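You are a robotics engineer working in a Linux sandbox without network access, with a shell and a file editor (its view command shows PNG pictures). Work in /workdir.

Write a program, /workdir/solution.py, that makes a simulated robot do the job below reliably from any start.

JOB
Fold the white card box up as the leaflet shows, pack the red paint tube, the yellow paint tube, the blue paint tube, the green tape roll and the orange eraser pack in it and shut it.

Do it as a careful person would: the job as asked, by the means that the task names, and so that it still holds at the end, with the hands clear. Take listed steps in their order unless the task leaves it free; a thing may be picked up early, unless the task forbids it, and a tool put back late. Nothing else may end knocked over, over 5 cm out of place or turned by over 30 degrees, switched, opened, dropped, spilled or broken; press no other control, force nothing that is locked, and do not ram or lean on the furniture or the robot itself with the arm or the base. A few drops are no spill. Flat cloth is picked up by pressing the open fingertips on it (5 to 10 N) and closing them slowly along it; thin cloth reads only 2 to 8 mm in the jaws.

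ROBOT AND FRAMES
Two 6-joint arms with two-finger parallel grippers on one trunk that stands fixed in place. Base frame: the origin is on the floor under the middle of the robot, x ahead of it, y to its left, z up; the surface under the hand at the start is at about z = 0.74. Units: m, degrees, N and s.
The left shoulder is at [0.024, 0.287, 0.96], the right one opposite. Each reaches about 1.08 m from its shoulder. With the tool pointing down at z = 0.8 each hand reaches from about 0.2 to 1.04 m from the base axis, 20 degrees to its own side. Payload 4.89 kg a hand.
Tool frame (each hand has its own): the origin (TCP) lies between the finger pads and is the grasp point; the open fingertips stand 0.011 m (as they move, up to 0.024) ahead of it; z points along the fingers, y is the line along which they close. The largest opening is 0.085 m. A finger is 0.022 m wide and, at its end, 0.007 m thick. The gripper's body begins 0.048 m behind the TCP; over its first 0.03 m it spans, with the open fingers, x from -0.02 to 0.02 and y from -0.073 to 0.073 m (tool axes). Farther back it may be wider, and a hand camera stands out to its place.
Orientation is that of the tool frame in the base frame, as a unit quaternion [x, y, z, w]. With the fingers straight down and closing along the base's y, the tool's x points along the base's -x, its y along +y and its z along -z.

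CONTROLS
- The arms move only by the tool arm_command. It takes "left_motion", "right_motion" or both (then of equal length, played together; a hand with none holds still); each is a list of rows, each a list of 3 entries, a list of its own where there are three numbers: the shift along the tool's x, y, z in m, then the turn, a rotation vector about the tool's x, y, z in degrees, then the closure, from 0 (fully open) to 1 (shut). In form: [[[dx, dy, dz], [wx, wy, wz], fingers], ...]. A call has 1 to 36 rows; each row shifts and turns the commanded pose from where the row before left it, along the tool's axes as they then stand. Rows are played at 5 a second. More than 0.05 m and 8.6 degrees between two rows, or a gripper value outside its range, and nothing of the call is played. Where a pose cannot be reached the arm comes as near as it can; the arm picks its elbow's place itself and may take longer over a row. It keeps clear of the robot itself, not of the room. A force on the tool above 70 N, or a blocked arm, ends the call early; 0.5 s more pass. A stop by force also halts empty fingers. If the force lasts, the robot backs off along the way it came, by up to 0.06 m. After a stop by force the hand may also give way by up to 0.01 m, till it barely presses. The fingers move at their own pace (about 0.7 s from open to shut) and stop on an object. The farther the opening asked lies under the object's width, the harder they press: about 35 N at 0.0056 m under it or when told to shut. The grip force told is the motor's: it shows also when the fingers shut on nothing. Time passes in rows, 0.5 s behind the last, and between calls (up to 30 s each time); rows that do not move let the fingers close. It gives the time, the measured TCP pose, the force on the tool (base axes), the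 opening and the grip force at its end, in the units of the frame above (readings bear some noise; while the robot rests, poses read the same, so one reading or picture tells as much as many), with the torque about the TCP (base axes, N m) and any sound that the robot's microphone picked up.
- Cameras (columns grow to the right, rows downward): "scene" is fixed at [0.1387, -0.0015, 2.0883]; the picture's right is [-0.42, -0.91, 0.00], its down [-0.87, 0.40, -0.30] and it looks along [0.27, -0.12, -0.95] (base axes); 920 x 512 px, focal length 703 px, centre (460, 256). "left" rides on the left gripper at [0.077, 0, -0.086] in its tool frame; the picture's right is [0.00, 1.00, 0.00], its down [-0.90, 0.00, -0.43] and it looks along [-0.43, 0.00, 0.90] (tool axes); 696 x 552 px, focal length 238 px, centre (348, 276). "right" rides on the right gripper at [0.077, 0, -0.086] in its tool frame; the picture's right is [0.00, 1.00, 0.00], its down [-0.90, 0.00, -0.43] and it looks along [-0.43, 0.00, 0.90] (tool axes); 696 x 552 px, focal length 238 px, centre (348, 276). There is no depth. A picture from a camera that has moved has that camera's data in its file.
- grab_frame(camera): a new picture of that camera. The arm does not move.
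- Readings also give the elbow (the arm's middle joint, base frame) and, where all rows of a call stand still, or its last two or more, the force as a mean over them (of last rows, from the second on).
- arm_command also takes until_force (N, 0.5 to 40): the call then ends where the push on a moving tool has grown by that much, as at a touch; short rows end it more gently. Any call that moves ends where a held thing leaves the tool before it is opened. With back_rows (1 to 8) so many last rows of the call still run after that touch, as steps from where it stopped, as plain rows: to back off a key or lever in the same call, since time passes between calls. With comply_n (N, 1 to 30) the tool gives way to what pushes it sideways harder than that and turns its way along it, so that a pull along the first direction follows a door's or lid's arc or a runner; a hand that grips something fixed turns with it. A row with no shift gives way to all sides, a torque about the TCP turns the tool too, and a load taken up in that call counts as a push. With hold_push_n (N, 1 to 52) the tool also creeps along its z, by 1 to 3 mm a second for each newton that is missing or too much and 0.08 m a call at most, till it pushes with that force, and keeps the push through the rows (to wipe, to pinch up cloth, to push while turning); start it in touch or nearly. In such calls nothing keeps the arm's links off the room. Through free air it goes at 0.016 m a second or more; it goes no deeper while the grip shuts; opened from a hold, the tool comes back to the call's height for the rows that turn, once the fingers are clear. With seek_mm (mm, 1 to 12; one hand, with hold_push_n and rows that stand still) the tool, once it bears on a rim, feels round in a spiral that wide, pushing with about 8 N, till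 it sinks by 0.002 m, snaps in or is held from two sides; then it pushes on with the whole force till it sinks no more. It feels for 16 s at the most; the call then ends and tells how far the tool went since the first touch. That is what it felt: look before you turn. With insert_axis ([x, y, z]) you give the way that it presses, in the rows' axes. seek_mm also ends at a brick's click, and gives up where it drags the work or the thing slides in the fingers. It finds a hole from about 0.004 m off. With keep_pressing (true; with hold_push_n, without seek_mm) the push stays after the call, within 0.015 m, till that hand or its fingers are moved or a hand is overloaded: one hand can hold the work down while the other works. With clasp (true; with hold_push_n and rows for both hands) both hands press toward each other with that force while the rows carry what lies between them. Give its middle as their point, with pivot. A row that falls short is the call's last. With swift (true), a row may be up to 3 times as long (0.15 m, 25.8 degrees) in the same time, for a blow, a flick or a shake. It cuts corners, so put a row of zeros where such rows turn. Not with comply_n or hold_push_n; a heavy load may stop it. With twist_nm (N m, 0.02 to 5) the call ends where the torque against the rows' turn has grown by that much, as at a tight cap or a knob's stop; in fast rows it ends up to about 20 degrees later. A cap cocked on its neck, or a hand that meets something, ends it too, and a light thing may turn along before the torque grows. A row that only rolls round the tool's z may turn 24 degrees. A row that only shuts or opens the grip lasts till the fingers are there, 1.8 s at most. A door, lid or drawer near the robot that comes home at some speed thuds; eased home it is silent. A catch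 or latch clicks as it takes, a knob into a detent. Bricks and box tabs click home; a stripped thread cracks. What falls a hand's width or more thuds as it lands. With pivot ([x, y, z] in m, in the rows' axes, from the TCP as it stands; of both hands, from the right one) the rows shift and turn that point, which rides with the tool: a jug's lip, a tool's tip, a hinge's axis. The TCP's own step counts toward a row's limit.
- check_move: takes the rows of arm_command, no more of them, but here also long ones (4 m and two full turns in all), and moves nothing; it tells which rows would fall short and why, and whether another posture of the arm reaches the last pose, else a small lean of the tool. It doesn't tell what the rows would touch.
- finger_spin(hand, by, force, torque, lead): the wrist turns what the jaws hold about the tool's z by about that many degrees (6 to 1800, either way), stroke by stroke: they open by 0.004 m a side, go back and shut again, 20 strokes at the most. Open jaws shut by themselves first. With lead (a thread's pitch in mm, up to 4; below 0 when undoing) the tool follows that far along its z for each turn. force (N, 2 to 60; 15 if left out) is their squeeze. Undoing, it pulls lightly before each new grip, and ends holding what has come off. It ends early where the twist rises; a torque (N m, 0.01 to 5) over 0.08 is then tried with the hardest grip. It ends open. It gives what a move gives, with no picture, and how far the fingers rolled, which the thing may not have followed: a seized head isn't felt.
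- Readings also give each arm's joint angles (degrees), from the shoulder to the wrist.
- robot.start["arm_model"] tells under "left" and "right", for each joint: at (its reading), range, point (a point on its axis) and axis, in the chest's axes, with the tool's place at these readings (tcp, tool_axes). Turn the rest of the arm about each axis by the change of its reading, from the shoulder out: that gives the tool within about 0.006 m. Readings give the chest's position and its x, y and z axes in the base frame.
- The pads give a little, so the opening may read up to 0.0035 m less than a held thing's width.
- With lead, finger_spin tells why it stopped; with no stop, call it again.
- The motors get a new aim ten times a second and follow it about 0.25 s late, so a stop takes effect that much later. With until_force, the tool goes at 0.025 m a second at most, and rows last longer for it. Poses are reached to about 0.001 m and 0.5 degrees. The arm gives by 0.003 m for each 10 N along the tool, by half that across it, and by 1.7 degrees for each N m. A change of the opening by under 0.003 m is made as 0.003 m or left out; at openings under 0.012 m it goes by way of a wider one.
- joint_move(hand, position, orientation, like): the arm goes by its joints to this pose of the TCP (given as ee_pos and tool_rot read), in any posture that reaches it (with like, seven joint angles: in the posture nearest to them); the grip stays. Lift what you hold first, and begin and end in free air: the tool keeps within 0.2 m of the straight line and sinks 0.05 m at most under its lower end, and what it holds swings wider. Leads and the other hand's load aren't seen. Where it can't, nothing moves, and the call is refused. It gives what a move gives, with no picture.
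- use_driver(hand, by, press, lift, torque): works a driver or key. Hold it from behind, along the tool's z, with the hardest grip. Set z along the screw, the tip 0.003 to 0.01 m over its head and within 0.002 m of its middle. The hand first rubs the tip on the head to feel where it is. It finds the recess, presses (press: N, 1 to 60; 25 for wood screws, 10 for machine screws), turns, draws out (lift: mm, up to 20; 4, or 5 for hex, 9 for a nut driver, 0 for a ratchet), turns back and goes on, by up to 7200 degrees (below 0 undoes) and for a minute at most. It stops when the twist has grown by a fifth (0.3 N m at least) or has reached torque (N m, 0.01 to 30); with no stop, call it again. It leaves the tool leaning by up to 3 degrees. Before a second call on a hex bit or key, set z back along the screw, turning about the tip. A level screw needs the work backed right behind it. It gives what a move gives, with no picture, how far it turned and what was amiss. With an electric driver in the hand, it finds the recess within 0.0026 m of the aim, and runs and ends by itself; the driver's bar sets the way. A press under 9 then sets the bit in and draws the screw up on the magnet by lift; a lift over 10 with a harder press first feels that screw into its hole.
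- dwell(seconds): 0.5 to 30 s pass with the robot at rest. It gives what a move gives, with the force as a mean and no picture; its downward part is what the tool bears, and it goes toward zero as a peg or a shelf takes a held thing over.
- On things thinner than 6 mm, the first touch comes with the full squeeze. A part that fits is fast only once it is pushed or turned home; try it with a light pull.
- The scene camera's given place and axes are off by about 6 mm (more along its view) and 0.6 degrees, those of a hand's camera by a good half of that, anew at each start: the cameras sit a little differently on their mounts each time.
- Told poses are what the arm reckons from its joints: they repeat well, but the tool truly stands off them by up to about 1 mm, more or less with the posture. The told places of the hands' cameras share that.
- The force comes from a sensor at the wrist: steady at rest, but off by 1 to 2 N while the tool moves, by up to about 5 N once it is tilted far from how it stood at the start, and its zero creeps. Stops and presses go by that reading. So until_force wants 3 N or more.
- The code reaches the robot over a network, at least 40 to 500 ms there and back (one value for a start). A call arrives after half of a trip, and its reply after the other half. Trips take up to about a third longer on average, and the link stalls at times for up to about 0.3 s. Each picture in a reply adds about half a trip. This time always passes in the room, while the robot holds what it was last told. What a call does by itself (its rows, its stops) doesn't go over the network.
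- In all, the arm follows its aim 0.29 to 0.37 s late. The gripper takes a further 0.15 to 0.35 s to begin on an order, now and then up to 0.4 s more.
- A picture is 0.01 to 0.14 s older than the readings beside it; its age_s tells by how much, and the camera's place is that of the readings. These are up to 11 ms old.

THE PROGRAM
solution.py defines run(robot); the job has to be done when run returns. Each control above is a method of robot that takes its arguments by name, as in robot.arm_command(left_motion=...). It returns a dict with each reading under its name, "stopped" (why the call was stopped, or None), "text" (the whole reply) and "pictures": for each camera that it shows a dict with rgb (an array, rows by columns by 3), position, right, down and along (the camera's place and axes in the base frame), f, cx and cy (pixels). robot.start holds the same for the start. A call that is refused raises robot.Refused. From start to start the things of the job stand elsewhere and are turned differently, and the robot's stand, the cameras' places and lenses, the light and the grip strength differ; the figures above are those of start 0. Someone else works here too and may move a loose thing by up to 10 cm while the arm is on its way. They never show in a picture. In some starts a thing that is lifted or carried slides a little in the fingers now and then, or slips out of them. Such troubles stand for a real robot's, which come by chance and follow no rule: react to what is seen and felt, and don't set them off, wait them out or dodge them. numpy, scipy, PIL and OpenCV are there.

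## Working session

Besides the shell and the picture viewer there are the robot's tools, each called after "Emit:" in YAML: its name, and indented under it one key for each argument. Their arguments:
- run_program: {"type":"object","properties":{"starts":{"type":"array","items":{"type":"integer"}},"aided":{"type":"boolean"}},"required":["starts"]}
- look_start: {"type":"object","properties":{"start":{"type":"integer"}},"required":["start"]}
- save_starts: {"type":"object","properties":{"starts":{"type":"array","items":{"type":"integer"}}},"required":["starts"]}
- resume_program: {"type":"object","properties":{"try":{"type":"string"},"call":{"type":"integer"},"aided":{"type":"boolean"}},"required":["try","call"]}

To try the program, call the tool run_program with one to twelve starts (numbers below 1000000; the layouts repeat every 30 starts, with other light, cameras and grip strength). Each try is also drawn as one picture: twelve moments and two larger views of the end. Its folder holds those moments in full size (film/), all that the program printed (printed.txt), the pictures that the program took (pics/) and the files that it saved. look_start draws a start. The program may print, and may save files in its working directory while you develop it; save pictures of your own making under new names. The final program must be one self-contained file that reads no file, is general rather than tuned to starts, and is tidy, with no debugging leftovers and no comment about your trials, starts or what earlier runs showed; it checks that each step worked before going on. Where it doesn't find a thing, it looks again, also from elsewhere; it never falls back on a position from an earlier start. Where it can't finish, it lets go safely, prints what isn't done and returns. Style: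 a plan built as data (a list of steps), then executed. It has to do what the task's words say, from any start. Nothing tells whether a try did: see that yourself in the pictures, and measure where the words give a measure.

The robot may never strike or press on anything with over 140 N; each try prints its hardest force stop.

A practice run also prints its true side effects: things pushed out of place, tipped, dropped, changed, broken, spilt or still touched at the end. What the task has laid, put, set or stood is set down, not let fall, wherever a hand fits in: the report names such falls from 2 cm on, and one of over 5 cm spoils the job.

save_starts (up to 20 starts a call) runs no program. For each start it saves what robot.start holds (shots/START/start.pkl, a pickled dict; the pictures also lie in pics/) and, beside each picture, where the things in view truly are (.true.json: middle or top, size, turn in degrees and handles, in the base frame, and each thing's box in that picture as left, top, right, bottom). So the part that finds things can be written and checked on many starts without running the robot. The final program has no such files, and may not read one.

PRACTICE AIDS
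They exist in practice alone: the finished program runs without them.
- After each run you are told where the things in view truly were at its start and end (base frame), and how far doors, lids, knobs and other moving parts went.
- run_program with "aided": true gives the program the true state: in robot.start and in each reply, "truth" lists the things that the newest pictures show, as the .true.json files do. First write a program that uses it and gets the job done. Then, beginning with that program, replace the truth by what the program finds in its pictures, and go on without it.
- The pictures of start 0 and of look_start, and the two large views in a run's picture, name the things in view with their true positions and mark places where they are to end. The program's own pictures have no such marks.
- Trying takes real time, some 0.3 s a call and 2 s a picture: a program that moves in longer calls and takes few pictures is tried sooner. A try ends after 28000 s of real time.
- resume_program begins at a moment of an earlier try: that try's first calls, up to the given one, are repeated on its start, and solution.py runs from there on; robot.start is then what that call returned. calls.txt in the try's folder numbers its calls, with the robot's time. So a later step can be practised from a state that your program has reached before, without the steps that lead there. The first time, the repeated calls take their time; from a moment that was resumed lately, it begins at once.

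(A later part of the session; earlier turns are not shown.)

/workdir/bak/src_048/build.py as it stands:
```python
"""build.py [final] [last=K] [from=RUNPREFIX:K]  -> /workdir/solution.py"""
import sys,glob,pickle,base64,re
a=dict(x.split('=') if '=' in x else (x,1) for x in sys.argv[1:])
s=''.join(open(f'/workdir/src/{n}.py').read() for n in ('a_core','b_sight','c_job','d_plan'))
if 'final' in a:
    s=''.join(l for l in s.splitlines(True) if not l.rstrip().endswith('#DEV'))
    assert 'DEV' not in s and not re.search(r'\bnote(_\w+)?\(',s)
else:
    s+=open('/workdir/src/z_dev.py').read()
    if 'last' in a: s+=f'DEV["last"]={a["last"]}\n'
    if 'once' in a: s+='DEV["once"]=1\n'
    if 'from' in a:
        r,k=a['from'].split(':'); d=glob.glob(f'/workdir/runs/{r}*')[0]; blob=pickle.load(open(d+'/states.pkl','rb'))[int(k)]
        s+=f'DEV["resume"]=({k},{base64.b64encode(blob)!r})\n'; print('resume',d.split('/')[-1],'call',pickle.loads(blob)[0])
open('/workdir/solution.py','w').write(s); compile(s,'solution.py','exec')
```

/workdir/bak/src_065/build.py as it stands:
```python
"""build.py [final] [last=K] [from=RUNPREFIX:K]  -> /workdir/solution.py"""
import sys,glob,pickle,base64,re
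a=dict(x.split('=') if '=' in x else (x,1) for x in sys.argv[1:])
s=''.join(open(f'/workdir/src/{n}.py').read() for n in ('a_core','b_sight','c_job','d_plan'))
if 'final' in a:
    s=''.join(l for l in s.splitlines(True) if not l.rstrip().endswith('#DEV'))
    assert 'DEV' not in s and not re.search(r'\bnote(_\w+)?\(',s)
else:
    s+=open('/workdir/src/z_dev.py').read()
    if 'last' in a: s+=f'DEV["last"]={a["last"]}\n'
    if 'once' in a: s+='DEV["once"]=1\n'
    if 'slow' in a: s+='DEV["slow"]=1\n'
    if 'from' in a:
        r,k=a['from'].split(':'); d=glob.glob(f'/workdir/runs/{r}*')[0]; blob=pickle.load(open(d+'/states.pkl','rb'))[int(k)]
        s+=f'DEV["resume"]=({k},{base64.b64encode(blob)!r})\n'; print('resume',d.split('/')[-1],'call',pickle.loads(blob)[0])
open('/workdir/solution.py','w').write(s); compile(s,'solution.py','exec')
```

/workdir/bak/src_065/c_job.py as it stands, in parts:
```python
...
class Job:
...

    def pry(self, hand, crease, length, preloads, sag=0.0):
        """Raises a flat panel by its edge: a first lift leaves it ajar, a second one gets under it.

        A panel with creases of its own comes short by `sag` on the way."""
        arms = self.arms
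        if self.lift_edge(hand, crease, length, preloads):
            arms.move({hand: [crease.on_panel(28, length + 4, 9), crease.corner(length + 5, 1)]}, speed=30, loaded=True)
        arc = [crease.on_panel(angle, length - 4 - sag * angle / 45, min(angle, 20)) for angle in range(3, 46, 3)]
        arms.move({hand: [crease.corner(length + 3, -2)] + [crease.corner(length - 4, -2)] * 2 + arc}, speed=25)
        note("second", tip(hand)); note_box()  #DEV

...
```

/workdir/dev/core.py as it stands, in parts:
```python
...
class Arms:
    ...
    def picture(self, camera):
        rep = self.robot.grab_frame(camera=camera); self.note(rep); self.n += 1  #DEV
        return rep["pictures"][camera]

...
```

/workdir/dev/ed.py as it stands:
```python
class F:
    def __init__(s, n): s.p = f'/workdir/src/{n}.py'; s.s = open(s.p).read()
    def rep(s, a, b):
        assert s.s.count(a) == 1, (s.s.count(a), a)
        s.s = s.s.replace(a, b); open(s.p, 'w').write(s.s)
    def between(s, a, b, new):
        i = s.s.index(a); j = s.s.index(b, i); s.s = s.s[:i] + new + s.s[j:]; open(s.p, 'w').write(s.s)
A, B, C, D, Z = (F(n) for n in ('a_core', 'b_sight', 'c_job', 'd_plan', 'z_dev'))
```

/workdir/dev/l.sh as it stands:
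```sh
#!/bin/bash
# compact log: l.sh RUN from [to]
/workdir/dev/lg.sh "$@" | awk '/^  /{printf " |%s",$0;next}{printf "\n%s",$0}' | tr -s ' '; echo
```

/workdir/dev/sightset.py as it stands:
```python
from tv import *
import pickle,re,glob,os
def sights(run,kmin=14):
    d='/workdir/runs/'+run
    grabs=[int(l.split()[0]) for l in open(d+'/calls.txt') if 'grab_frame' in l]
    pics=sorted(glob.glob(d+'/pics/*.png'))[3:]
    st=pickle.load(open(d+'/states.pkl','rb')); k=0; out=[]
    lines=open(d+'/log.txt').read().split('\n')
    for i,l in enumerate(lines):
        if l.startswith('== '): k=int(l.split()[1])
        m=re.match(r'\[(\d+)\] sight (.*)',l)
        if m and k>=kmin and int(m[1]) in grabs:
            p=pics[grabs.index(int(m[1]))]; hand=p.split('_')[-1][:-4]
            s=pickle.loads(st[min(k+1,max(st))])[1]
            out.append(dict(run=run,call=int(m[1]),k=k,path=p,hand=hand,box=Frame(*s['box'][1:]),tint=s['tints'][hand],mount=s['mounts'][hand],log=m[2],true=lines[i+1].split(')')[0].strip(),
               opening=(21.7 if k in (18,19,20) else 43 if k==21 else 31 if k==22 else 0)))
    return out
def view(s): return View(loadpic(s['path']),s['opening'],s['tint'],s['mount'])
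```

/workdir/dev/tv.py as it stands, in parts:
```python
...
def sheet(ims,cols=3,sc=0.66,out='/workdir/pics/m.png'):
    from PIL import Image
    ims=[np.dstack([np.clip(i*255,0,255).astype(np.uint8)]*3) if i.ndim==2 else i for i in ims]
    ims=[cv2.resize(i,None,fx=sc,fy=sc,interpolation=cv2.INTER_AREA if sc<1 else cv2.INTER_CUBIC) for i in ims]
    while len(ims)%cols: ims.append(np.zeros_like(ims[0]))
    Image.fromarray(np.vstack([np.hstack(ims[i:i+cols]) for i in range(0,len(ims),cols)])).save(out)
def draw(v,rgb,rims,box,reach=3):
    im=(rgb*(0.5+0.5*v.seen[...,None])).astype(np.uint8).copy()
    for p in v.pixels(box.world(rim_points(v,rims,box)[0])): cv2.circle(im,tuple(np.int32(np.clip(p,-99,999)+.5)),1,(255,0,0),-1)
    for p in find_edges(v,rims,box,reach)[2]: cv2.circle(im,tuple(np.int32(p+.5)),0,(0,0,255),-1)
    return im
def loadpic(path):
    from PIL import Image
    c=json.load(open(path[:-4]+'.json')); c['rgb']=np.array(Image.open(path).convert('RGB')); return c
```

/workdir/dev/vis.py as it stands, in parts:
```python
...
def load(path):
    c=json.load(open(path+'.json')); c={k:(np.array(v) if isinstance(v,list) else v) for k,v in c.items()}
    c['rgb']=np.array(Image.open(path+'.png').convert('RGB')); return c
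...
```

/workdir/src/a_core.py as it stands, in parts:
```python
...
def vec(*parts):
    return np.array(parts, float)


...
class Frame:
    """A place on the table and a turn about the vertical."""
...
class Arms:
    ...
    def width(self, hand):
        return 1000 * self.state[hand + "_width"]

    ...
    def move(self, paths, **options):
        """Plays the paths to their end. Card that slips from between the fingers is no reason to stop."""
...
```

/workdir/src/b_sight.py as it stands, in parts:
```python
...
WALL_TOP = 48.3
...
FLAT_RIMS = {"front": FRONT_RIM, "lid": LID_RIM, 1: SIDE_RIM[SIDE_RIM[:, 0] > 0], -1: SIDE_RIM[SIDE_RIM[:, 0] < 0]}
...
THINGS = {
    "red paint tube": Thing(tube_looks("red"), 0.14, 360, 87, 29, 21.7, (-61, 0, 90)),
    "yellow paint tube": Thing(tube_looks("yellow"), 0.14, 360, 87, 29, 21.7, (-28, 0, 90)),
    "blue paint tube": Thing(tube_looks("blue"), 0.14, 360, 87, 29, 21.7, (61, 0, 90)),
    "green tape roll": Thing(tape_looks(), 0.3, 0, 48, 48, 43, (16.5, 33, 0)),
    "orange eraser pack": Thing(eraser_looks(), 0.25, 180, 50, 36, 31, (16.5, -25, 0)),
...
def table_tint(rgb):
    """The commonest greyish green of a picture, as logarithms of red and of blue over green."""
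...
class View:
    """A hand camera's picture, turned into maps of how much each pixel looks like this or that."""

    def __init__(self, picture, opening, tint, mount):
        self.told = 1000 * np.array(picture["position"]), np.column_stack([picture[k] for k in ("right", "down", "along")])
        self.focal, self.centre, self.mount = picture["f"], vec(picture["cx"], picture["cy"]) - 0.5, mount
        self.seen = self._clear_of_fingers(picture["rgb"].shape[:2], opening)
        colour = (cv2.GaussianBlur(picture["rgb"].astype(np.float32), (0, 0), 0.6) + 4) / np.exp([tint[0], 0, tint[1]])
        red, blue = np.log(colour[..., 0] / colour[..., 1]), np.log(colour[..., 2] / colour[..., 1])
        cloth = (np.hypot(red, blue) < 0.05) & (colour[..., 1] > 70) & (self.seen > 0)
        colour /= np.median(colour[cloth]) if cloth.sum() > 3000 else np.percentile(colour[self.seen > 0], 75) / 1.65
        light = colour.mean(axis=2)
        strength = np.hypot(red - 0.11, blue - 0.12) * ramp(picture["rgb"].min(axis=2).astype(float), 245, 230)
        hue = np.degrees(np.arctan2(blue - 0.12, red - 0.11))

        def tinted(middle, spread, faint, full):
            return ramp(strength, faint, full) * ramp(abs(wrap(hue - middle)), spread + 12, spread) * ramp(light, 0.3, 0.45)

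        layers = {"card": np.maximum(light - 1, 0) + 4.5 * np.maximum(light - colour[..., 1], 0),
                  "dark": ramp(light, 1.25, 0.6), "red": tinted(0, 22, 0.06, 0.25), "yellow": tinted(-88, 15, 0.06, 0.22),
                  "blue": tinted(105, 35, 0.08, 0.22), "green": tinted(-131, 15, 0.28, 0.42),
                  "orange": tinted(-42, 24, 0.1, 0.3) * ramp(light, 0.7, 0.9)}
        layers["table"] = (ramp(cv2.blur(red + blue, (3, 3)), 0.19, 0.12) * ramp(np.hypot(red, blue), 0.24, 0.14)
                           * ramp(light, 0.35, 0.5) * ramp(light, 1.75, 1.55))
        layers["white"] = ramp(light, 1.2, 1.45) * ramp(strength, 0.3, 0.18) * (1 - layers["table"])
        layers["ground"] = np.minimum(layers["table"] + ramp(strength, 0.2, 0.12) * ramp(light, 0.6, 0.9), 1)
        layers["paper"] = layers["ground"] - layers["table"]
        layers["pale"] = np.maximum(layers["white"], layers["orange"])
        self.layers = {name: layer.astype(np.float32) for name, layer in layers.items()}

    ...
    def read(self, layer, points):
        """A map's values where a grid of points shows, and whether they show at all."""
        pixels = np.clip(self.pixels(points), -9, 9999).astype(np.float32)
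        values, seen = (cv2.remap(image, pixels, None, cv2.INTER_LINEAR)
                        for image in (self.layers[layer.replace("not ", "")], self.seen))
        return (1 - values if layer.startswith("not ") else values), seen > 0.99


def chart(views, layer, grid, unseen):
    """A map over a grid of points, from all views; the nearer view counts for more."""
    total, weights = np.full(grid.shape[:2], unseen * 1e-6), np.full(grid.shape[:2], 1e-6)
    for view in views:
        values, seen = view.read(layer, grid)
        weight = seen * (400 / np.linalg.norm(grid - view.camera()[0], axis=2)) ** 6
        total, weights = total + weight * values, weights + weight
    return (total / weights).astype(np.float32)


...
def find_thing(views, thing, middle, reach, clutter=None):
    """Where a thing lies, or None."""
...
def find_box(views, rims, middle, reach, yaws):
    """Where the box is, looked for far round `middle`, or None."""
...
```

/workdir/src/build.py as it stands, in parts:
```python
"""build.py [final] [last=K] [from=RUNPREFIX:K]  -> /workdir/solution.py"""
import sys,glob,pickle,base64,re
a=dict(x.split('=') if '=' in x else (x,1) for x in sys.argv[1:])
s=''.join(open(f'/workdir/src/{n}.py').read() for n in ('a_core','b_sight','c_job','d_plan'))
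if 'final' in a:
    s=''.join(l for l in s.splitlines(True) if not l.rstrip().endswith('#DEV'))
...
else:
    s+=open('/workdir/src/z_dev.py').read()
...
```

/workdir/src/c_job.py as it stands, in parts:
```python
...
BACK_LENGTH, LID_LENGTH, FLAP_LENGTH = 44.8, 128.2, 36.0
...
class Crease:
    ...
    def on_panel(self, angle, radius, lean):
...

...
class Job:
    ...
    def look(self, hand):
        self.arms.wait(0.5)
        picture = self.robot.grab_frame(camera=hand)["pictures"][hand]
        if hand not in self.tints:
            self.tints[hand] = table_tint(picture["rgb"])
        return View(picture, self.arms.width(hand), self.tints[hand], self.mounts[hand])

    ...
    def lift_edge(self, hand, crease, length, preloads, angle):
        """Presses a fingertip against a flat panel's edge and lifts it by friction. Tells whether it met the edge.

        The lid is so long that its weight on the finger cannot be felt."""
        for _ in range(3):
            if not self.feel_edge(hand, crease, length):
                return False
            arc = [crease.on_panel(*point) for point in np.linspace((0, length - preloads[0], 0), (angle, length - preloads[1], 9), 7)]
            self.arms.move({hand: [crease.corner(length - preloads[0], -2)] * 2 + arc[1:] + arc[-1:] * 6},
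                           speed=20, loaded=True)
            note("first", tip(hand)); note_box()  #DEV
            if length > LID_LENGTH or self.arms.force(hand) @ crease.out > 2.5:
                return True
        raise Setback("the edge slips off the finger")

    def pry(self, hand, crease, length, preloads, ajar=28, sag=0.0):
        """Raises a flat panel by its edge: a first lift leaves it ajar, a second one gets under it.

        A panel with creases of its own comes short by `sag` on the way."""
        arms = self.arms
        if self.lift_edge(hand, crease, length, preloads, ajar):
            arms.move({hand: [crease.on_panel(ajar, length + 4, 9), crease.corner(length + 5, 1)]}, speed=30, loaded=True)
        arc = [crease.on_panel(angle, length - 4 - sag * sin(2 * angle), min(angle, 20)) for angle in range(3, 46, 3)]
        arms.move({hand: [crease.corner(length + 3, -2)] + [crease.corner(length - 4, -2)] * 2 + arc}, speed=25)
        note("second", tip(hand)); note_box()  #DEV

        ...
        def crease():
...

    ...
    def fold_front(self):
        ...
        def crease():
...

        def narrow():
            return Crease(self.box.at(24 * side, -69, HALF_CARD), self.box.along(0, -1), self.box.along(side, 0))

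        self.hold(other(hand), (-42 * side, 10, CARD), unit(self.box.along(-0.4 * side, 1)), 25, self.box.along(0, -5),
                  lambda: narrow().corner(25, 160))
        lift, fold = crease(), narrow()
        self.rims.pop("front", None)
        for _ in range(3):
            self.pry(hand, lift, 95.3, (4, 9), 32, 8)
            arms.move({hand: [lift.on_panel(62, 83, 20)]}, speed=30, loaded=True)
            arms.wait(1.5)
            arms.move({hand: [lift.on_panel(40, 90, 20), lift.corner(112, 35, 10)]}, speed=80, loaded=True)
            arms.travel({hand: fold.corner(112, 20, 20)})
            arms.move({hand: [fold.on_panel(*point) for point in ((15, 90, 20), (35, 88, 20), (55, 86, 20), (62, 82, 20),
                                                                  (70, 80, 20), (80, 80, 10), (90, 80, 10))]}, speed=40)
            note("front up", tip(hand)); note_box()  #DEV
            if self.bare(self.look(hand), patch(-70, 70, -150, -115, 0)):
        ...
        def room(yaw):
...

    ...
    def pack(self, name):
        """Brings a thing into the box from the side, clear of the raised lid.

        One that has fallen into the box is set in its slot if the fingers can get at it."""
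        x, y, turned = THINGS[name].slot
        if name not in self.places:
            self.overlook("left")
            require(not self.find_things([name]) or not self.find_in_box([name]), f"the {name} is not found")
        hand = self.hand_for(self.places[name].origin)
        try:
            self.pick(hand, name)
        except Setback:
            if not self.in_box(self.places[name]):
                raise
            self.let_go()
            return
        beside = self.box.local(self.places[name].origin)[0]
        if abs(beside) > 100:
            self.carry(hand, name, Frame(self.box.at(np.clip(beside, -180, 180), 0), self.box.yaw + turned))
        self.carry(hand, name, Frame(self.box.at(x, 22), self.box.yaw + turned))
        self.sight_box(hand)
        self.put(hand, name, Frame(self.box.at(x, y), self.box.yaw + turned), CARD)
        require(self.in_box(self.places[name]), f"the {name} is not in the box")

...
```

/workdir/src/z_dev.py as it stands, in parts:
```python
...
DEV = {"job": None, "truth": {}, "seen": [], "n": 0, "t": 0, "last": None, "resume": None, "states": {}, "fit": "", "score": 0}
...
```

```bash
cd /workdir/dev; python3 - <<'E'
from ed import *
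B.rep('''    """A hand camera's picture, turned into maps of how much each pixel looks like this or that."""

    def __init__(self, picture, opening, tint, mount):
''','''    """A hand camera's picture, turned into maps of how much each pixel looks like this or that.

    `brink` is the x of the table's near edge: whatever shows short of it counts as ground."""

    def __init__(self, picture, opening, tint, mount, brink=0.0):
        self.mount, self.brink = mount, brink
''')
B.rep('''self.focal, self.centre, self.mount = picture["f"], vec(picture["cx"], picture["cy"]) - 0.5, mount''','''self.focal, self.centre = picture["f"], vec(picture["cx"], picture["cy"]) - 0.5''')
B.rep('''        return (1 - values if layer.startswith("not ") else values), seen > 0.99''','''        if layer == "ground":
            values[points[..., 0] < self.brink] = 1
        return (1 - values if layer.startswith("not ") else values), seen > 0.99''')
C.rep('''        return View(picture, self.arms.width(hand), self.tints[hand], self.mounts[hand])''','''        brink = 0.0 if self.room is None else self.room[0, 0]
        return View(picture, self.arms.width(hand), self.tints[hand], self.mounts[hand], brink)''')
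C.rep("np.clip(beside, -180, 180), 0)","np.clip(beside, -180, 180), 40)")
C.rep("self.pry(hand, lift, 95.3, (4, 9), 32, 8)","self.pry(hand, lift, 95.3, (4, 8), 8)")
C.rep("preloads, ajar=28, sag=0.0):","preloads, sag=0.0):")
C.rep("preloads, ajar):\n            arms.move({hand: [crease.on_panel(ajar,","preloads, 28):\n            arms.move({hand: [crease.on_panel(28,")
C.rep("        The lid is so long that its weight on the finger cannot be felt.","        Only a short panel bears on the finger hard enough to be felt.")
C.rep("if length > LID_LENGTH or self","if length > WALL_TOP or self")
E
cat > /tmp/x.py <<'E'
from sightset import *
d='/workdir/runs/068_start12'
st=pickle.loads(pickle.load(open(d+'/states.pkl','rb'))[20])[1]
V=[]
for n in ('452_left','454_right','457_left','459_right','462_left','465_right'):
    p=loadpic(f'{d}/pics/{n}.png'); h=n[4:]; V.append(View(p,0,st['tints'][h],st['mounts'][h],st['room'][0,0]))
    if len(V)%2==0:
      for name in THINGS:
        r=find_thing(V,THINGS[name],st['room'].mean(0),np.ptp(st['room'],axis=0)/2+120,st['clutter']); print(name[:4],r and (r.origin[:2],r.yaw),round(DEV['score'],2),end=' | ')
      print()
E
PYTHONPATH=/workdir/dev:$PYTHONPATH python3 /tmp/x.py; cd ..; python3 src/build.py last=12 from=068_start14:11; for s in 29 9 11 13; do dev/l.sh 068_start$s 24 | grep -E "\] (clear|bare|tape)" | sed -E 's/(lbe|lfe|ls|rbe|rfe|rs|fw|iw|wt)=-?[0-9]+ ?//g' | cut -c1-120 | sed -n '3,4p'; done
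```

```text
red  (array([431.9, 181.4]), 280.0) 0.23 | yell (array([439.9, -48.6]), 84.0) 0.25 | blue (array([465.9, 187.4]), 24.0) 0.33 | gree (array([ 637.9, -255.6]), 0.0) 0.96 | oran (array([ 818.9, -287.6]), 82.0) 0.83 | 
red  (array([539.9,  57.4]), 180.0) 0.4 | yell (array([536.9,  18.4]), 0.0) 0.22 | blue (array([465.9, 187.4]), 24.0) 0.38 | gree (array([ 637.9, -254.6]), 0.0) 0.93 | oran (array([ 818.9, -287.6]), 82.0) 0.74 | 
red  (array([540.9,  57.4]), 178.0) 0.28 | yell (array([536.9,  18.4]), 0.0) 0.21 | blue (array([465.9, 187.4]), 24.0) 0.4 | gree (array([ 637.9, -255.6]), 0.0) 0.91 | oran (array([ 818.9, -287.6]), 82.0) 0.77 | 
resume 068_start14 call 136
[447] bare 1.0 1.0 | true (-1.1 -2.5 -0.1) bw=87 l=94 lf=86 rlw=97
[447] tape 1.0 0.017235098
[448] bare 1.0 1.0 | true (-0.7 -0.3 0.2) bw=87 l=94 lf=86 rlw=96
[448] tape 1.0 0.017226163
[475] bare 1.0 1.0 | true (0.6 -1.0 1.0) bw=88 l=93 lf=86 rlw=96
[475] tape 1.0 0.017582204
[430] bare 1.0 1.0 | true (-0.9 -1.4 0.4) bw=87 l=94 lf=85 rlw=96
[430] tape 1.0 0.017656334
```

```bash
cd /workdir/dev; python3 - <<'E'
from ed import *
B.between('''        values, seen = (cv2.remap''','''def chart(''','''        name = layer.replace("not ", "")
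        values, seen = (cv2.remap(image, pixels, None, cv2.INTER_LINEAR) for image in (self.layers[name], self.seen))
        if name in ("ground", "red", "yellow", "orange"):
            values[points[..., 0] < self.brink] = name == "ground"
        return (values if name == layer else 1 - values), seen > 0.99


''')
B.rep("`brink` is the x of the table's near edge: whatever shows short of it counts as ground.","`brink` is the x of the table's near edge: the wooden floor short of it counts as bare ground.")
E
PYTHONPATH=/workdir/dev:$PYTHONPATH python3 /tmp/x.py; cd ..; python3 src/build.py
```

```text
red  None 0.13 | yell (array([442.9, -32.6]), 86.0) 0.15 | blue (array([465.9, 187.4]), 24.0) 0.33 | gree (array([ 637.9, -255.6]), 0.0) 0.96 | oran (array([ 818.9, -287.6]), 82.0) 0.83 | 
red  (array([539.9,  57.4]), 180.0) 0.4 | yell (array([536.9,  18.4]), 0.0) 0.22 | blue (array([465.9, 187.4]), 24.0) 0.38 | gree (array([ 637.9, -254.6]), 0.0) 0.93 | oran (array([ 818.9, -287.6]), 82.0) 0.74 | 
red  (array([540.9,  57.4]), 178.0) 0.28 | yell (array([536.9,  18.4]), 0.0) 0.21 | blue (array([465.9, 187.4]), 24.0) 0.4 | gree (array([ 637.9, -255.6]), 0.0) 0.91 | oran (array([ 818.9, -287.6]), 82.0) 0.77 | 
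```

Emit:
run_program:
  starts: [14,19,20,21,22,26]
  aided: true

```text
start 14: the program ran to its end; ended at 1129 s after 485 calls; force stops 0; side effects: none; picture: runs/069_start14/film.png
truly, at the start (base frame, m): white card box middle [0.672, 0.092, 0.741], turned -82.0 degrees; red paint tube middle [0.508, 0.343, 0.75], turned -31.0 degrees; white card box inside top [0.674, 0.092, 0.743], turned -82.0 degrees; yellow paint tube middle [0.803, 0.292, 0.75], turned -173.0 degrees; blue paint tube middle [0.656, 0.393, 0.75], turned -4.0 degrees; green tape roll middle [0.644, -0.186, 0.749], turned 0.0 degrees; orange eraser pack middle [0.535, -0.131, 0.749], turned -40.0 degrees; leather washer middle [0.635, 0.512, 0.758], turned 90.0 degrees; brass thumb nut middle [0.585, 0.512, 0.754], turned 90.0 degrees; leather washer middle [0.685, 0.512, 0.758], turned 90.0 degrees; brass thumb nut middle [0.535, 0.512, 0.754], turned 90.0 degrees; fittings board middle [0.645, 0.512, 0.749], turned -90.0 degrees; white card box right front ear middle [0.595, -0.039, 0.741], turned to -0.0 degrees (shut 90.0, open 0.0); brass post bar middle [0.742, 0.512, 0.778], turned -90.0 degrees; white card box right side middle [0.689, -0.026, 0.741], turned to 0.0 degrees (shut 90.0, open 0.0); white card box inner wall middle [0.531, 0.072, 0.741], turned to 0.0 degrees (shut 90.0, open 0.0)
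truly, at the end (base frame, m): white card box middle [0.54, 0.022, 0.741], turned -91.0 degrees; red paint tube middle [0.54, 0.089, 0.753], turned -3.0 degrees; white card box inside top [0.541, 0.022, 0.743], turned -91.0 degrees; yellow paint tube middle [0.544, 0.05, 0.753], turned 179.0 degrees; blue paint tube middle [0.537, -0.04, 0.753], turned 0.0 degrees; green tape roll middle [0.581, 0.004, 0.752], turned 76.0 degrees; orange eraser pack middle [0.518, 0.005, 0.752], turned 88.0 degrees; brass thumb nut middle [0.535, 0.512, 0.754], turned 90.0 degrees; brass thumb nut middle [0.585, 0.512, 0.754], turned 90.0 degrees; orange journal section middle [0.523, 0.655, 0.756], turned -90.0 degrees; leather washer middle [0.635, 0.512, 0.758], turned 90.0 degrees; fittings board middle [0.645, 0.512, 0.749], turned -90.0 degrees; purple journal section middle [0.611, 0.655, 0.756], turned -90.0 degrees; leather washer middle [0.685, 0.512, 0.758], turned 90.0 degrees; drying rest middle [0.655, 0.655, 0.747], turned -90.0 degrees; red journal section middle [0.699, 0.655, 0.756], turned -90.0 degrees
truly, parts that move: white card box right front ear turns from 90 (shut) to 0 (open) degrees: -0 at the start, -44.9 to 153.6 on the way, 89.6 at the end; white card box right side turns from 90 (shut) to 0 (open) degrees: 0 at the start, 0 to 150.7 on the way, 89.3 at the end; white card box inner wall turns from 90 (shut) to 0 (open) degrees: 0 at the start, -1.1 to 108.6 on the way, 88.5 at the end; white card box left front ear turns from 90 (shut) to 0 (open) degrees: -0 at the start, -29.1 to 155 on the way, 89.6 at the end; white card box left side turns from 90 (shut) to 0 (open) degrees: 0 at the start, 0 to 146.9 on the way, 89.3 at the end; white card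 box left back ear turns from 90 (shut) to 0 (open) degrees: 0 at the start, -29 to 162.3 on the way, 89.3 at the end; white card box front wall turns from 90 (shut) to 0 (open) degrees: -0 at the start, -0 to 92 on the way, 89.3 at the end; white card box wall top turns from 90 (shut) to 0 (open) degrees: -0 at the start, -0 to 97.7 on the way, 90.6 at the end
stand the back wall and the lid up: the lid is not between the fingers

start 19: the program ran to its end; ended at 976 s after 466 calls; force stops 0; side effects: none; picture: runs/069_start19/film.png
truly, at the start (base frame, m): white card box middle [0.466, 0.011, 0.741], turned -90.0 degrees; red paint tube middle [0.434, 0.276, 0.75], turned -10.0 degrees; white card box inside top [0.468, 0.011, 0.743], turned -90.0 degrees; yellow paint tube middle [0.552, 0.228, 0.75], turned 53.0 degrees; blue paint tube middle [0.672, 0.232, 0.75], turned -8.0 degrees; green tape roll middle [0.529, -0.261, 0.749], turned 114.0 degrees; orange eraser pack middle [0.444, -0.219, 0.749], turned 91.0 degrees; white card box right back ear middle [0.556, -0.109, 0.741], turned to 0.0 degrees (shut 90.0, open 0.0); white card box right side middle [0.465, -0.108, 0.741], turned to 0.0 degrees (shut 90.0, open 0.0); leather washer middle [0.485, 0.412, 0.758], turned 90.0 degrees; white card box right lid wing middle [0.646, -0.099, 0.741], turned to 0.0 degrees (shut 90.0, open 0.0); leather washer middle [0.535, 0.412, 0.758], turned 90.0 degrees; brass thumb nut middle [0.435, 0.412, 0.754], turned 90.0 degrees; brass post bar middle [0.592, 0.412, 0.778], turned -90.0 degrees; fittings board middle [0.495, 0.412, 0.749], turned -90.0 degrees; white card box right front ear middle [0.371, -0.108, 0.741], turned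 to -0.0 degrees (shut 90.0, open 0.0)
truly, at the end (base frame, m): white card box middle [0.433, -0.018, 0.741], turned -90.0 degrees; red paint tube middle [0.433, 0.048, 0.753], turned 1.0 degrees; white card box inside top [0.435, -0.018, 0.743], turned -90.0 degrees; yellow paint tube middle [0.431, 0.012, 0.753], turned -2.0 degrees; green tape roll middle [0.473, -0.033, 0.752], turned -162.0 degrees; orange journal section middle [0.373, 0.555, 0.756], turned -90.0 degrees; purple journal section middle [0.461, 0.555, 0.756], turned -90.0 degrees; brass thumb nut middle [0.385, 0.412, 0.754], turned 90.0 degrees; brass thumb nut middle [0.435, 0.412, 0.754], turned 90.0 degrees; leather washer middle [0.485, 0.412, 0.758], turned 90.0 degrees; drying rest middle [0.505, 0.555, 0.747], turned -90.0 degrees; fittings board middle [0.495, 0.412, 0.749], turned -90.0 degrees; leather washer middle [0.535, 0.412, 0.758], turned 90.0 degrees; red journal section middle [0.549, 0.555, 0.756], turned -90.0 degrees; brass post bar middle [0.592, 0.412, 0.778], turned -90.0 degrees; pink journal section middle [0.637, 0.555, 0.756], turned -90.0 degrees
truly, parts that move: white card box right back ear turns from 90 (shut) to 0 (open) degrees: 0 at the start, -43.4 to 156.2 on the way, 89.4 at the end; white card box right side turns from 90 (shut) to 0 (open) degrees: 0 at the start, 0 to 150.3 on the way, 89.8 at the end; white card box right lid wing turns from 90 (shut) to 0 (open) degrees: 0 at the start, 0 to 163 on the way, 95.8 at the end; white card box right front ear turns from 90 (shut) to 0 (open) degrees: -0 at the start, -43.4 to 148.5 on the way, 89.6 at the end; white card box left back ear turns from 90 (shut) to 0 (open) degrees: 0 at the start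, -45.1 to 163.2 on the way, 89.4 at the end; white card box front wall turns from 90 (shut) to 0 (open) degrees: -0 at the start, -0 to 92.2 on the way, 89.4 at the end; white card box back wall turns from 90 (shut) to 0 (open) degrees: -0 at the start, -0.1 to 90.6 on the way, 87.3 at the end; white card box wall top turns from 90 (shut) to 0 (open) degrees: -0 at the start, -0 to 97.6 on the way, 92.5 at the end
pack the blue paint tube: the blue paint tube slipped out
The yellow paint tube shows neither in the box nor on the table.

start 20: the program ran to its end; ended at 832 s after 407 calls; force stops 0; side effects: none; picture: runs/069_start20/film.png
truly, at the start (base frame, m): white card box middle [0.486, -0.094, 0.741], turned -104.0 degrees; red paint tube middle [0.505, 0.25, 0.75], turned -136.0 degrees; white card box inside top [0.487, -0.095, 0.743], turned -104.0 degrees; yellow paint tube middle [0.378, 0.244, 0.75], turned 99.0 degrees; blue paint tube middle [0.664, 0.146, 0.75], turned 13.0 degrees; green tape roll middle [0.336, -0.257, 0.749], turned -78.0 degrees; orange eraser pack middle [0.421, -0.358, 0.749], turned 170.0 degrees; white card box right back ear middle [0.545, -0.232, 0.741], turned to 0.0 degrees (shut 90.0, open 0.0); white card box right lid wing middle [0.635, -0.243, 0.741], turned to 0.0 degrees (shut 90.0, open 0.0); brass post bar middle [0.592, 0.362, 0.778], turned -90.0 degrees; white card box left back ear middle [0.603, -0.001, 0.741], turned to 0.0 degrees (shut 90.0, open 0.0); leather washer middle [0.535, 0.362, 0.758], turned 90.0 degrees; white card box left side middle [0.514, 0.022, 0.741], turned to 0.0 degrees (shut 90.0, open 0.0); white card box right side middle [0.457, -0.21,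 0.741], turned to 0.0 degrees (shut 90.0, open 0.0); leather washer middle [0.485, 0.362, 0.758], turned 90.0 degrees; white card box left lid wing middle [0.688, -0.032, 0.741], turned to 0.0 degrees (shut 90.0, open 0.0)
truly, at the end (base frame, m): white card box middle [0.451, -0.067, 0.741], turned -90.0 degrees; red paint tube middle [0.454, 0.0, 0.753], turned -179.0 degrees; white card box inside top [0.452, -0.067, 0.743], turned -90.0 degrees; yellow paint tube middle [0.456, -0.038, 0.753], turned 179.0 degrees; blue paint tube middle [0.45, -0.128, 0.753], turned 1.0 degrees; green tape roll middle [0.489, -0.085, 0.752], turned 15.0 degrees; orange eraser pack middle [0.428, -0.086, 0.752], turned -90.0 degrees; orange journal section middle [0.373, 0.505, 0.756], turned -90.0 degrees; purple journal section middle [0.461, 0.505, 0.756], turned -90.0 degrees; drying rest middle [0.505, 0.505, 0.747], turned -90.0 degrees; brass thumb nut middle [0.385, 0.362, 0.754], turned 90.0 degrees; brass thumb nut middle [0.435, 0.362, 0.754], turned 90.0 degrees; red journal section middle [0.549, 0.505, 0.756], turned -90.0 degrees; leather washer middle [0.485, 0.362, 0.758], turned 90.0 degrees; fittings board middle [0.495, 0.362, 0.749], turned -90.0 degrees; leather washer middle [0.535, 0.362, 0.758], turned 90.0 degrees
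truly, parts that move: white card box right back ear turns from 90 (shut) to 0 (open) degrees: 0 at the start, -39.6 to 160.1 on the way, 89.5 at the end; white card box right lid wing turns from 90 (shut) to 0 (open) degrees: 0 at the start, 0 to 164 on the way, 96.6 at the end; white card box left back ear turns from 90 (shut) to 0 (open) degrees: 0 at the start, -50.8 to 160.2 on the way, 89.5 at the end; white card box left side turns from 90 (shut) to 0 (open) degrees: 0 at the start, 0 to 152.3 on the way, 90.7 at the end; white card box right side turns from 90 (shut) to 0 (open) degrees: 0 at the start, 0 to 149.3 on the way, 90.1 at the end; white card box left lid wing turns from 90 (shut) to 0 (open) degrees: 0 at the start, 0 to 166.7 on the way, 98.4 at the end; white card box back wall turns from 90 (shut) to 0 (open) degrees: -0 at the start, -0.1 to 90.7 on the way, 87.3 at the end; white card box lid turns from 90 (shut) to 0 (open) degrees: -0 at the start, -0 to 93.9 on the way, 93.9 at the end

start 21: the program ran to its end; ended at 1118 s after 517 calls; force stops 0; side effects: none; picture: runs/069_start21/film.png
truly, at the start (base frame, m): white card box middle [0.641, 0.149, 0.741], turned 18.0 degrees; red paint tube middle [0.343, 0.23, 0.75], turned -96.0 degrees; white card box inside top [0.64, 0.151, 0.743], turned 18.0 degrees; yellow paint tube middle [0.403, 0.101, 0.75], turned -122.0 degrees; blue paint tube middle [0.391, 0.323, 0.75], turned 158.0 degrees; green tape roll middle [0.375, -0.126, 0.749], turned -55.0 degrees; orange eraser pack middle [0.477, -0.071, 0.749], turned -170.0 degrees; brass post bar middle [0.592, 0.462, 0.778], turned -90.0 degrees; leather washer middle [0.535, 0.462, 0.758], turned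 90.0 degrees; leather washer middle [0.485, 0.462, 0.758], turned 90.0 degrees; fittings board middle [0.495, 0.462, 0.749], turned -90.0 degrees; red journal section middle [0.549, 0.605, 0.756], turned -90.0 degrees; brass thumb nut middle [0.435, 0.462, 0.754], turned 90.0 degrees; white card box lid flap middle [0.562, 0.397, 0.742], turned to 0.0 degrees (shut 90.0, open 0.0); pink journal section middle [0.637, 0.605, 0.756], turned -90.0 degrees; purple journal section middle [0.461, 0.605, 0.756], turned -90.0 degrees
truly, at the end (base frame, m): white card box middle [0.451, 0.032, 0.741], turned -90.0 degrees; red paint tube middle [0.455, 0.096, 0.753], turned 178.0 degrees; white card box inside top [0.453, 0.032, 0.743], turned -90.0 degrees; yellow paint tube middle [0.457, 0.061, 0.753], turned 178.0 degrees; blue paint tube middle [0.454, -0.029, 0.753], turned 179.0 degrees; green tape roll middle [0.489, 0.015, 0.752], turned 22.0 degrees; orange eraser pack middle [0.428, 0.013, 0.752], turned -90.0 degrees; brass thumb nut middle [0.385, 0.462, 0.754], turned 90.0 degrees; brass thumb nut middle [0.435, 0.462, 0.754], turned 90.0 degrees; leather washer middle [0.485, 0.462, 0.758], turned 90.0 degrees; orange journal section middle [0.373, 0.605, 0.756], turned -90.0 degrees; purple journal section middle [0.461, 0.605, 0.756], turned -90.0 degrees; fittings board middle [0.495, 0.462, 0.749], turned -90.0 degrees; leather washer middle [0.535, 0.462, 0.758], turned 90.0 degrees; drying rest middle [0.505, 0.605, 0.747], turned -90.0 degrees; red journal section middle [0.549, 0.605, 0.756], turned -90.0 degrees
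truly, parts that move: white card box lid flap turns from 90 (shut) to 0 (open) degrees: 0 at the start, -2.2 to 101.2 on the way, 85.7 at the end; white card box lid turns from 90 (shut) to 0 (open) degrees: -0 at the start, -0 to 93.8 on the way, 93.8 at the end; white card box back wall turns from 90 (shut) to 0 (open) degrees: 0 at the start, -0.1 to 90.3 on the way, 87.3 at the end; white card box left lid wing turns from 90 (shut) to 0 (open) degrees: 0 at the start, 0 to 162.3 on the way, 95.8 at the end; white card box left back ear turns from 90 (shut) to 0 (open) degrees: 0 at the start, -27.9 to 157.1 on the way, 89.4 at the end; white card box right lid wing turns from 90 (shut) to 0 (open) degrees: 0 at the start, 0 to 162.7 on the way, 95.7 at the end; white card box front wall turns from 90 (shut) to 0 (open) degrees: -0 at the start, -0 to 92.5 on the way, 89.4 at the end; white card box wall top turns from 90 (shut) to 0 (open) degrees: -0 at the start, -0 to 98.2 on the way, 93.3 at the end
clear the way for folding: the yellow paint tube is not between the fingers

start 22: the program ran to its end; ended at 882 s after 469 calls; force stops 0; side effects: none; picture: runs/069_start22/film.png
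truly, at the start (base frame, m): white card box middle [0.521, 0.019, 0.741], turned -102.0 degrees; red paint tube middle [0.366, 0.28, 0.75], turned 113.0 degrees; white card box inside top [0.522, 0.018, 0.743], turned -102.0 degrees; yellow paint tube middle [0.57, 0.328, 0.75], turned 7.0 degrees; blue paint tube middle [0.683, 0.2, 0.75], turned -127.0 degrees; green tape roll middle [0.599, -0.195, 0.749], turned -79.0 degrees; orange eraser pack middle [0.447, -0.231, 0.749], turned -24.0 degrees; white card box right lid wing middle [0.674, -0.126, 0.741], turned to 0.0 degrees (shut 90.0, open 0.0); brass post bar middle [0.592, 0.462, 0.778], turned -90.0 degrees; white card box right back ear middle [0.584, -0.117, 0.741], turned to 0.0 degrees (shut 90.0, open 0.0); leather washer middle [0.535, 0.462, 0.758], turned 90.0 degrees; white card box lid middle [0.695, -0.019, 0.741], turned to -0.0 degrees (shut 90.0, open 0.0); white card box right side middle [0.495, -0.098, 0.741], turned to 0.0 degrees (shut 90.0, open 0.0); white card box lid flap middle [0.775, -0.036, 0.741], turned to 0.0 degrees (shut 90.0, open 0.0); leather washer middle [0.485, 0.462, 0.758], turned 90.0 degrees; fittings board middle [0.495, 0.462, 0.749], turned -90.0 degrees
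truly, at the end (base frame, m): white card box middle [0.44, 0.038, 0.741], turned -90.0 degrees; red paint tube middle [0.44, 0.105, 0.753], turned -1.0 degrees; white card box inside top [0.442, 0.038, 0.743], turned -90.0 degrees; yellow paint tube middle [0.439, 0.066, 0.753], turned -1.0 degrees; blue paint tube middle [0.444, -0.023, 0.753], turned -179.0 degrees; green tape roll middle [0.481, 0.022, 0.752], turned 66.0 degrees; orange eraser pack middle [0.418, 0.02, 0.752], turned 90.0 degrees; brass thumb nut middle [0.385, 0.462, 0.754], turned 90.0 degrees; brass thumb nut middle [0.435, 0.462, 0.754], turned 90.0 degrees; leather washer middle [0.485, 0.462, 0.758], turned 90.0 degrees; orange journal section middle [0.373, 0.605, 0.756], turned -90.0 degrees; purple journal section middle [0.461, 0.605, 0.756], turned -90.0 degrees; fittings board middle [0.495, 0.462, 0.749], turned -90.0 degrees; leather washer middle [0.535, 0.462, 0.758], turned 90.0 degrees; drying rest middle [0.505, 0.605, 0.747], turned -90.0 degrees; red journal section middle [0.549, 0.605, 0.756], turned -90.0 degrees
truly, parts that move: white card box right lid wing turns from 90 (shut) to 0 (open) degrees: 0 at the start, 0 to 164.6 on the way, 97.1 at the end; white card box right back ear turns from 90 (shut) to 0 (open) degrees: 0 at the start, -46.5 to 158.3 on the way, 90.6 at the end; white card box lid turns from 90 (shut) to 0 (open) degrees: -0 at the start, -0 to 94.2 on the way, 94.2 at the end; white card box right side turns from 90 (shut) to 0 (open) degrees: 0 at the start, 0 to 151.1 on the way, 90.6 at the end; white card box lid flap turns from 90 (shut) to 0 (open) degrees: 0 at the start, -1.9 to 109.8 on the way, 85.4 at the end; white card box left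 side turns from 90 (shut) to 0 (open) degrees: 0 at the start, 0 to 151.6 on the way, 91 at the end; white card box left front ear turns from 90 (shut) to 0 (open) degrees: -0 at the start, -48.3 to 153.3 on the way, 89.6 at the end; white card box left back ear turns from 90 (shut) to 0 (open) degrees: 0 at the start, -48.3 to 160.5 on the way, 91.1 at the end
pack the red paint tube: the red paint tube is not between the fingers
pack the green tape roll: the green tape roll slipped out

start 26: the program ran to its end; ended at 83 s after 68 calls; force stops 0; side effects: none; picture: runs/069_start26/film.png
truly, at the start (base frame, m): white card box middle [0.678, 0.05, 0.741], turned -91.0 degrees; red paint tube middle [0.53, 0.396, 0.75], turned 13.0 degrees; white card box inside top [0.68, 0.05, 0.743], turned -91.0 degrees; yellow paint tube middle [0.719, 0.25, 0.75], turned -174.0 degrees; blue paint tube middle [0.764, 0.363, 0.75], turned 119.0 degrees; green tape roll middle [0.514, -0.141, 0.749], turned 37.0 degrees; orange eraser pack middle [0.625, -0.223, 0.749], turned 156.0 degrees; brass thumb nut middle [0.585, 0.462, 0.754], turned 90.0 degrees; brass thumb nut middle [0.535, 0.462, 0.754], turned 90.0 degrees; leather washer middle [0.635, 0.462, 0.758], turned 90.0 degrees; fittings board middle [0.645, 0.462, 0.749], turned -90.0 degrees; leather washer middle [0.685, 0.462, 0.758], turned 90.0 degrees; brass post bar middle [0.742, 0.462, 0.778], turned -90.0 degrees; purple journal section middle [0.611, 0.605, 0.756], turned -90.0 degrees; orange journal section middle [0.523, 0.605, 0.756], turned -90.0 degrees; drying rest middle [0.655, 0.605, 0.747], turned -90.0 degrees
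truly, at the end (base frame, m): white card box middle [0.678, 0.05, 0.741], turned -91.0 degrees; red paint tube middle [0.53, 0.396, 0.75], turned 13.0 degrees; white card box inside top [0.68, 0.05, 0.743], turned -91.0 degrees; yellow paint tube middle [0.719, 0.25, 0.75], turned -174.0 degrees; blue paint tube middle [0.764, 0.363, 0.75], turned 119.0 degrees; green tape roll middle [0.514, -0.141, 0.749], turned 37.0 degrees; orange eraser pack middle [0.625, -0.223, 0.749], turned 156.0 degrees; brass thumb nut middle [0.535, 0.462, 0.754], turned 90.0 degrees; brass thumb nut middle [0.585, 0.462, 0.754], turned 90.0 degrees; leather washer middle [0.635, 0.462, 0.758], turned 90.0 degrees; white card box left front ear middle [0.585, 0.17, 0.741], turned to -0.0 degrees (shut 90.0, open 0.0); fittings board middle [0.645, 0.462, 0.749], turned -90.0 degrees; leather washer middle [0.685, 0.462, 0.758], turned 90.0 degrees; white card box right front ear middle [0.582, -0.068, 0.741], turned to -0.0 degrees (shut 90.0, open 0.0); white card box left side middle [0.68, 0.169, 0.741], turned to 0.0 degrees (shut 90.0, open 0.0); orange journal section middle [0.523, 0.605, 0.756], turned -90.0 degrees
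truly, parts that move: white card box left front ear turns from 90 (shut) to 0 (open) degrees: -0 at the start, -0 to -0 on the way, -0 at the end; white card box right front ear turns from 90 (shut) to 0 (open) degrees: -0 at the start, -0 to -0 on the way, -0 at the end; white card box left side turns from 90 (shut) to 0 (open) degrees: 0 at the start, 0 to 0 on the way, 0 at the end; white card box right side turns from 90 (shut) to 0 (open) degrees: 0 at the start, 0 to 0 on the way, 0 at the end; white card box front wall turns from 90 (shut) to 0 (open) degrees: -0 at the start, -0 to -0 on the way, -0 at the end; white card box wall top turns from 90 (shut) to 0 (open) degrees: -0 at the start, -0 to -0 on the way, -0 at the end; white card box left back ear turns from 90 (shut) to 0 (open) degrees: 0 at the start, 0 to 0 on the way, 0 at the end; white card box inner wall turns from 90 (shut) to 0 (open) degrees: 0 at the start, 0 to 0 on the way, 0 at the end
find the blank: the blank is not found
find the blank: the blank is not found
find the blank: the blank is not found
find the blank: the blank is not found
Not done: find the blank; set up the left camera; set up the right camera; clear the way for folding; stand the first side up; make room for the other folds; stand the second side up; fold the second side's back ear in; fold the second side's front ear in; fold the first side's back ear in; fold the first side's front ear in; fold and lock the front wall; clear the way for the lid; square the tray up; stand the back wall and the lid up; fold the lid's left wing; fold the lid's right wing; fold the lid's flap; pack the red paint tube; pack the yellow paint tube; pack the blue paint tube; pack the green tape roll; pack the orange eraser pack; check that all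 five things are in the box; shut the lid; take the hands away
```

```bash
cd /workdir; cat > dev/sum.sh <<'E'
#!/bin/bash
# sum.sh RUNPREFIX : failures and stops per start
for d in /workdir/runs/$1*; do echo "## $(basename $d) $(grep '^== ' $d/log.txt | tail -1 | cut -c1-70) pry:$(grep -c 'front up' $d/log.txt) $(grep -A1 '\] bare' $d/log.txt | tail -1 | grep -oE ' (bw|l|lf)=[0-9-]+' | tr -d '\n')"
awk '/^== /{k=$2} /FAILED/{print "  s" k, substr($0,1,110)} /!!/&&!/heard: click|as was asked/&&!((k==11||k==24)&&/left the tool/){sub(/; the commanded.*/,""); print "  s" k, substr($0,1,150)}' $d/log.txt | head -${2:-8}; done
E
dev/sum.sh 069
```

```text
## 069_start14 == 25 take the hands away @call 483 t=1123 pry:1  bw=87 l=94 lf=86
  s14 [208] FAILED the lid is not between the fingers
## 069_start19 == 25 take the hands away @call 464 t=971 pry:1  bw=87 l=94 lf=86
  s20 [312] !! stopped in row 3 (left hand): the held thing left the tool
  s20 [312] FAILED the blue paint tube slipped out
## 069_start20 == 25 take the hands away @call 405 t=827 pry:1  bw=87 l=94 lf=86
## 069_start21 == 25 take the hands away @call 515 t=1112 pry:1  bw=87 l=94 lf=86
  s3 [55] FAILED the yellow paint tube is not between the fingers
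## 069_start22 == 25 take the hands away @call 467 t=877 pry:1  bw=87 l=94 lf=85
  s18 [253] FAILED the red paint tube is not between the fingers
  s21 [368] !! stopped in row 10 (right hand): the held thing left the tool
  s21 [368] FAILED the green tape roll slipped out
## 069_start26 == 0 find the blank @call 0 t=0 pry:0 
  s0 [15] FAILED the blank is not found
  s0 [32] FAILED the blank is not found
  s0 [49] FAILED the blank is not found
  s0 [66] FAILED the blank is not found
```

```bash
cd /workdir/dev; cat > /tmp/x.py <<'E'
from sightset import *
d='/workdir/runs/069_start26'
P=sorted(glob.glob(d+'/pics/*.png'))[3:9]
V=[];ims=[];T={}
rims=np.vstack(list(FLAT_RIMS.values()))
for f in P:
    p=loadpic(f); h=f.split('_')[-1]; T.setdefault(h,table_tint(p['rgb'])); V.append(View(p,0,T[h],np.zeros(6)))
    if len(V)%2==0:
        b=find_box(V,rims,vec(580,0),320,range(0,360,4)); r=DEV['rough']; print(b,r[0],r[1].origin,r[1].yaw,DEV['fit'])
print(T)
for f,v in list(zip(P,V))[:2]: ims+=[draw(v,loadpic(f)['rgb'],rims,Frame(vec(680,50,740),-91)),v.layers['table'],v.layers['white']]
sheet(ims,3,0.7)
E
PYTHONPATH=/workdir/dev:$PYTHONPATH python3 /tmp/x.py
```

```text
None 0.8013638257980347 [672.  52. 740.] 268.0 n212/272 eig55 bare0.15 bloat-2.18 rms0.37
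None 0.7527902722358704 [676.  48. 740.] 268.0 n363/576 eig103 bare0.23 bloat-2.09 rms0.74
None 0.741253674030304 [672.  52. 740.] 268.0 n479/921 eig108 bare0.21 bloat-1.79 rms0.96
{'left.png': array([-0.1, -0.2]), 'right.png': array([-0.1, -0.2])}
```

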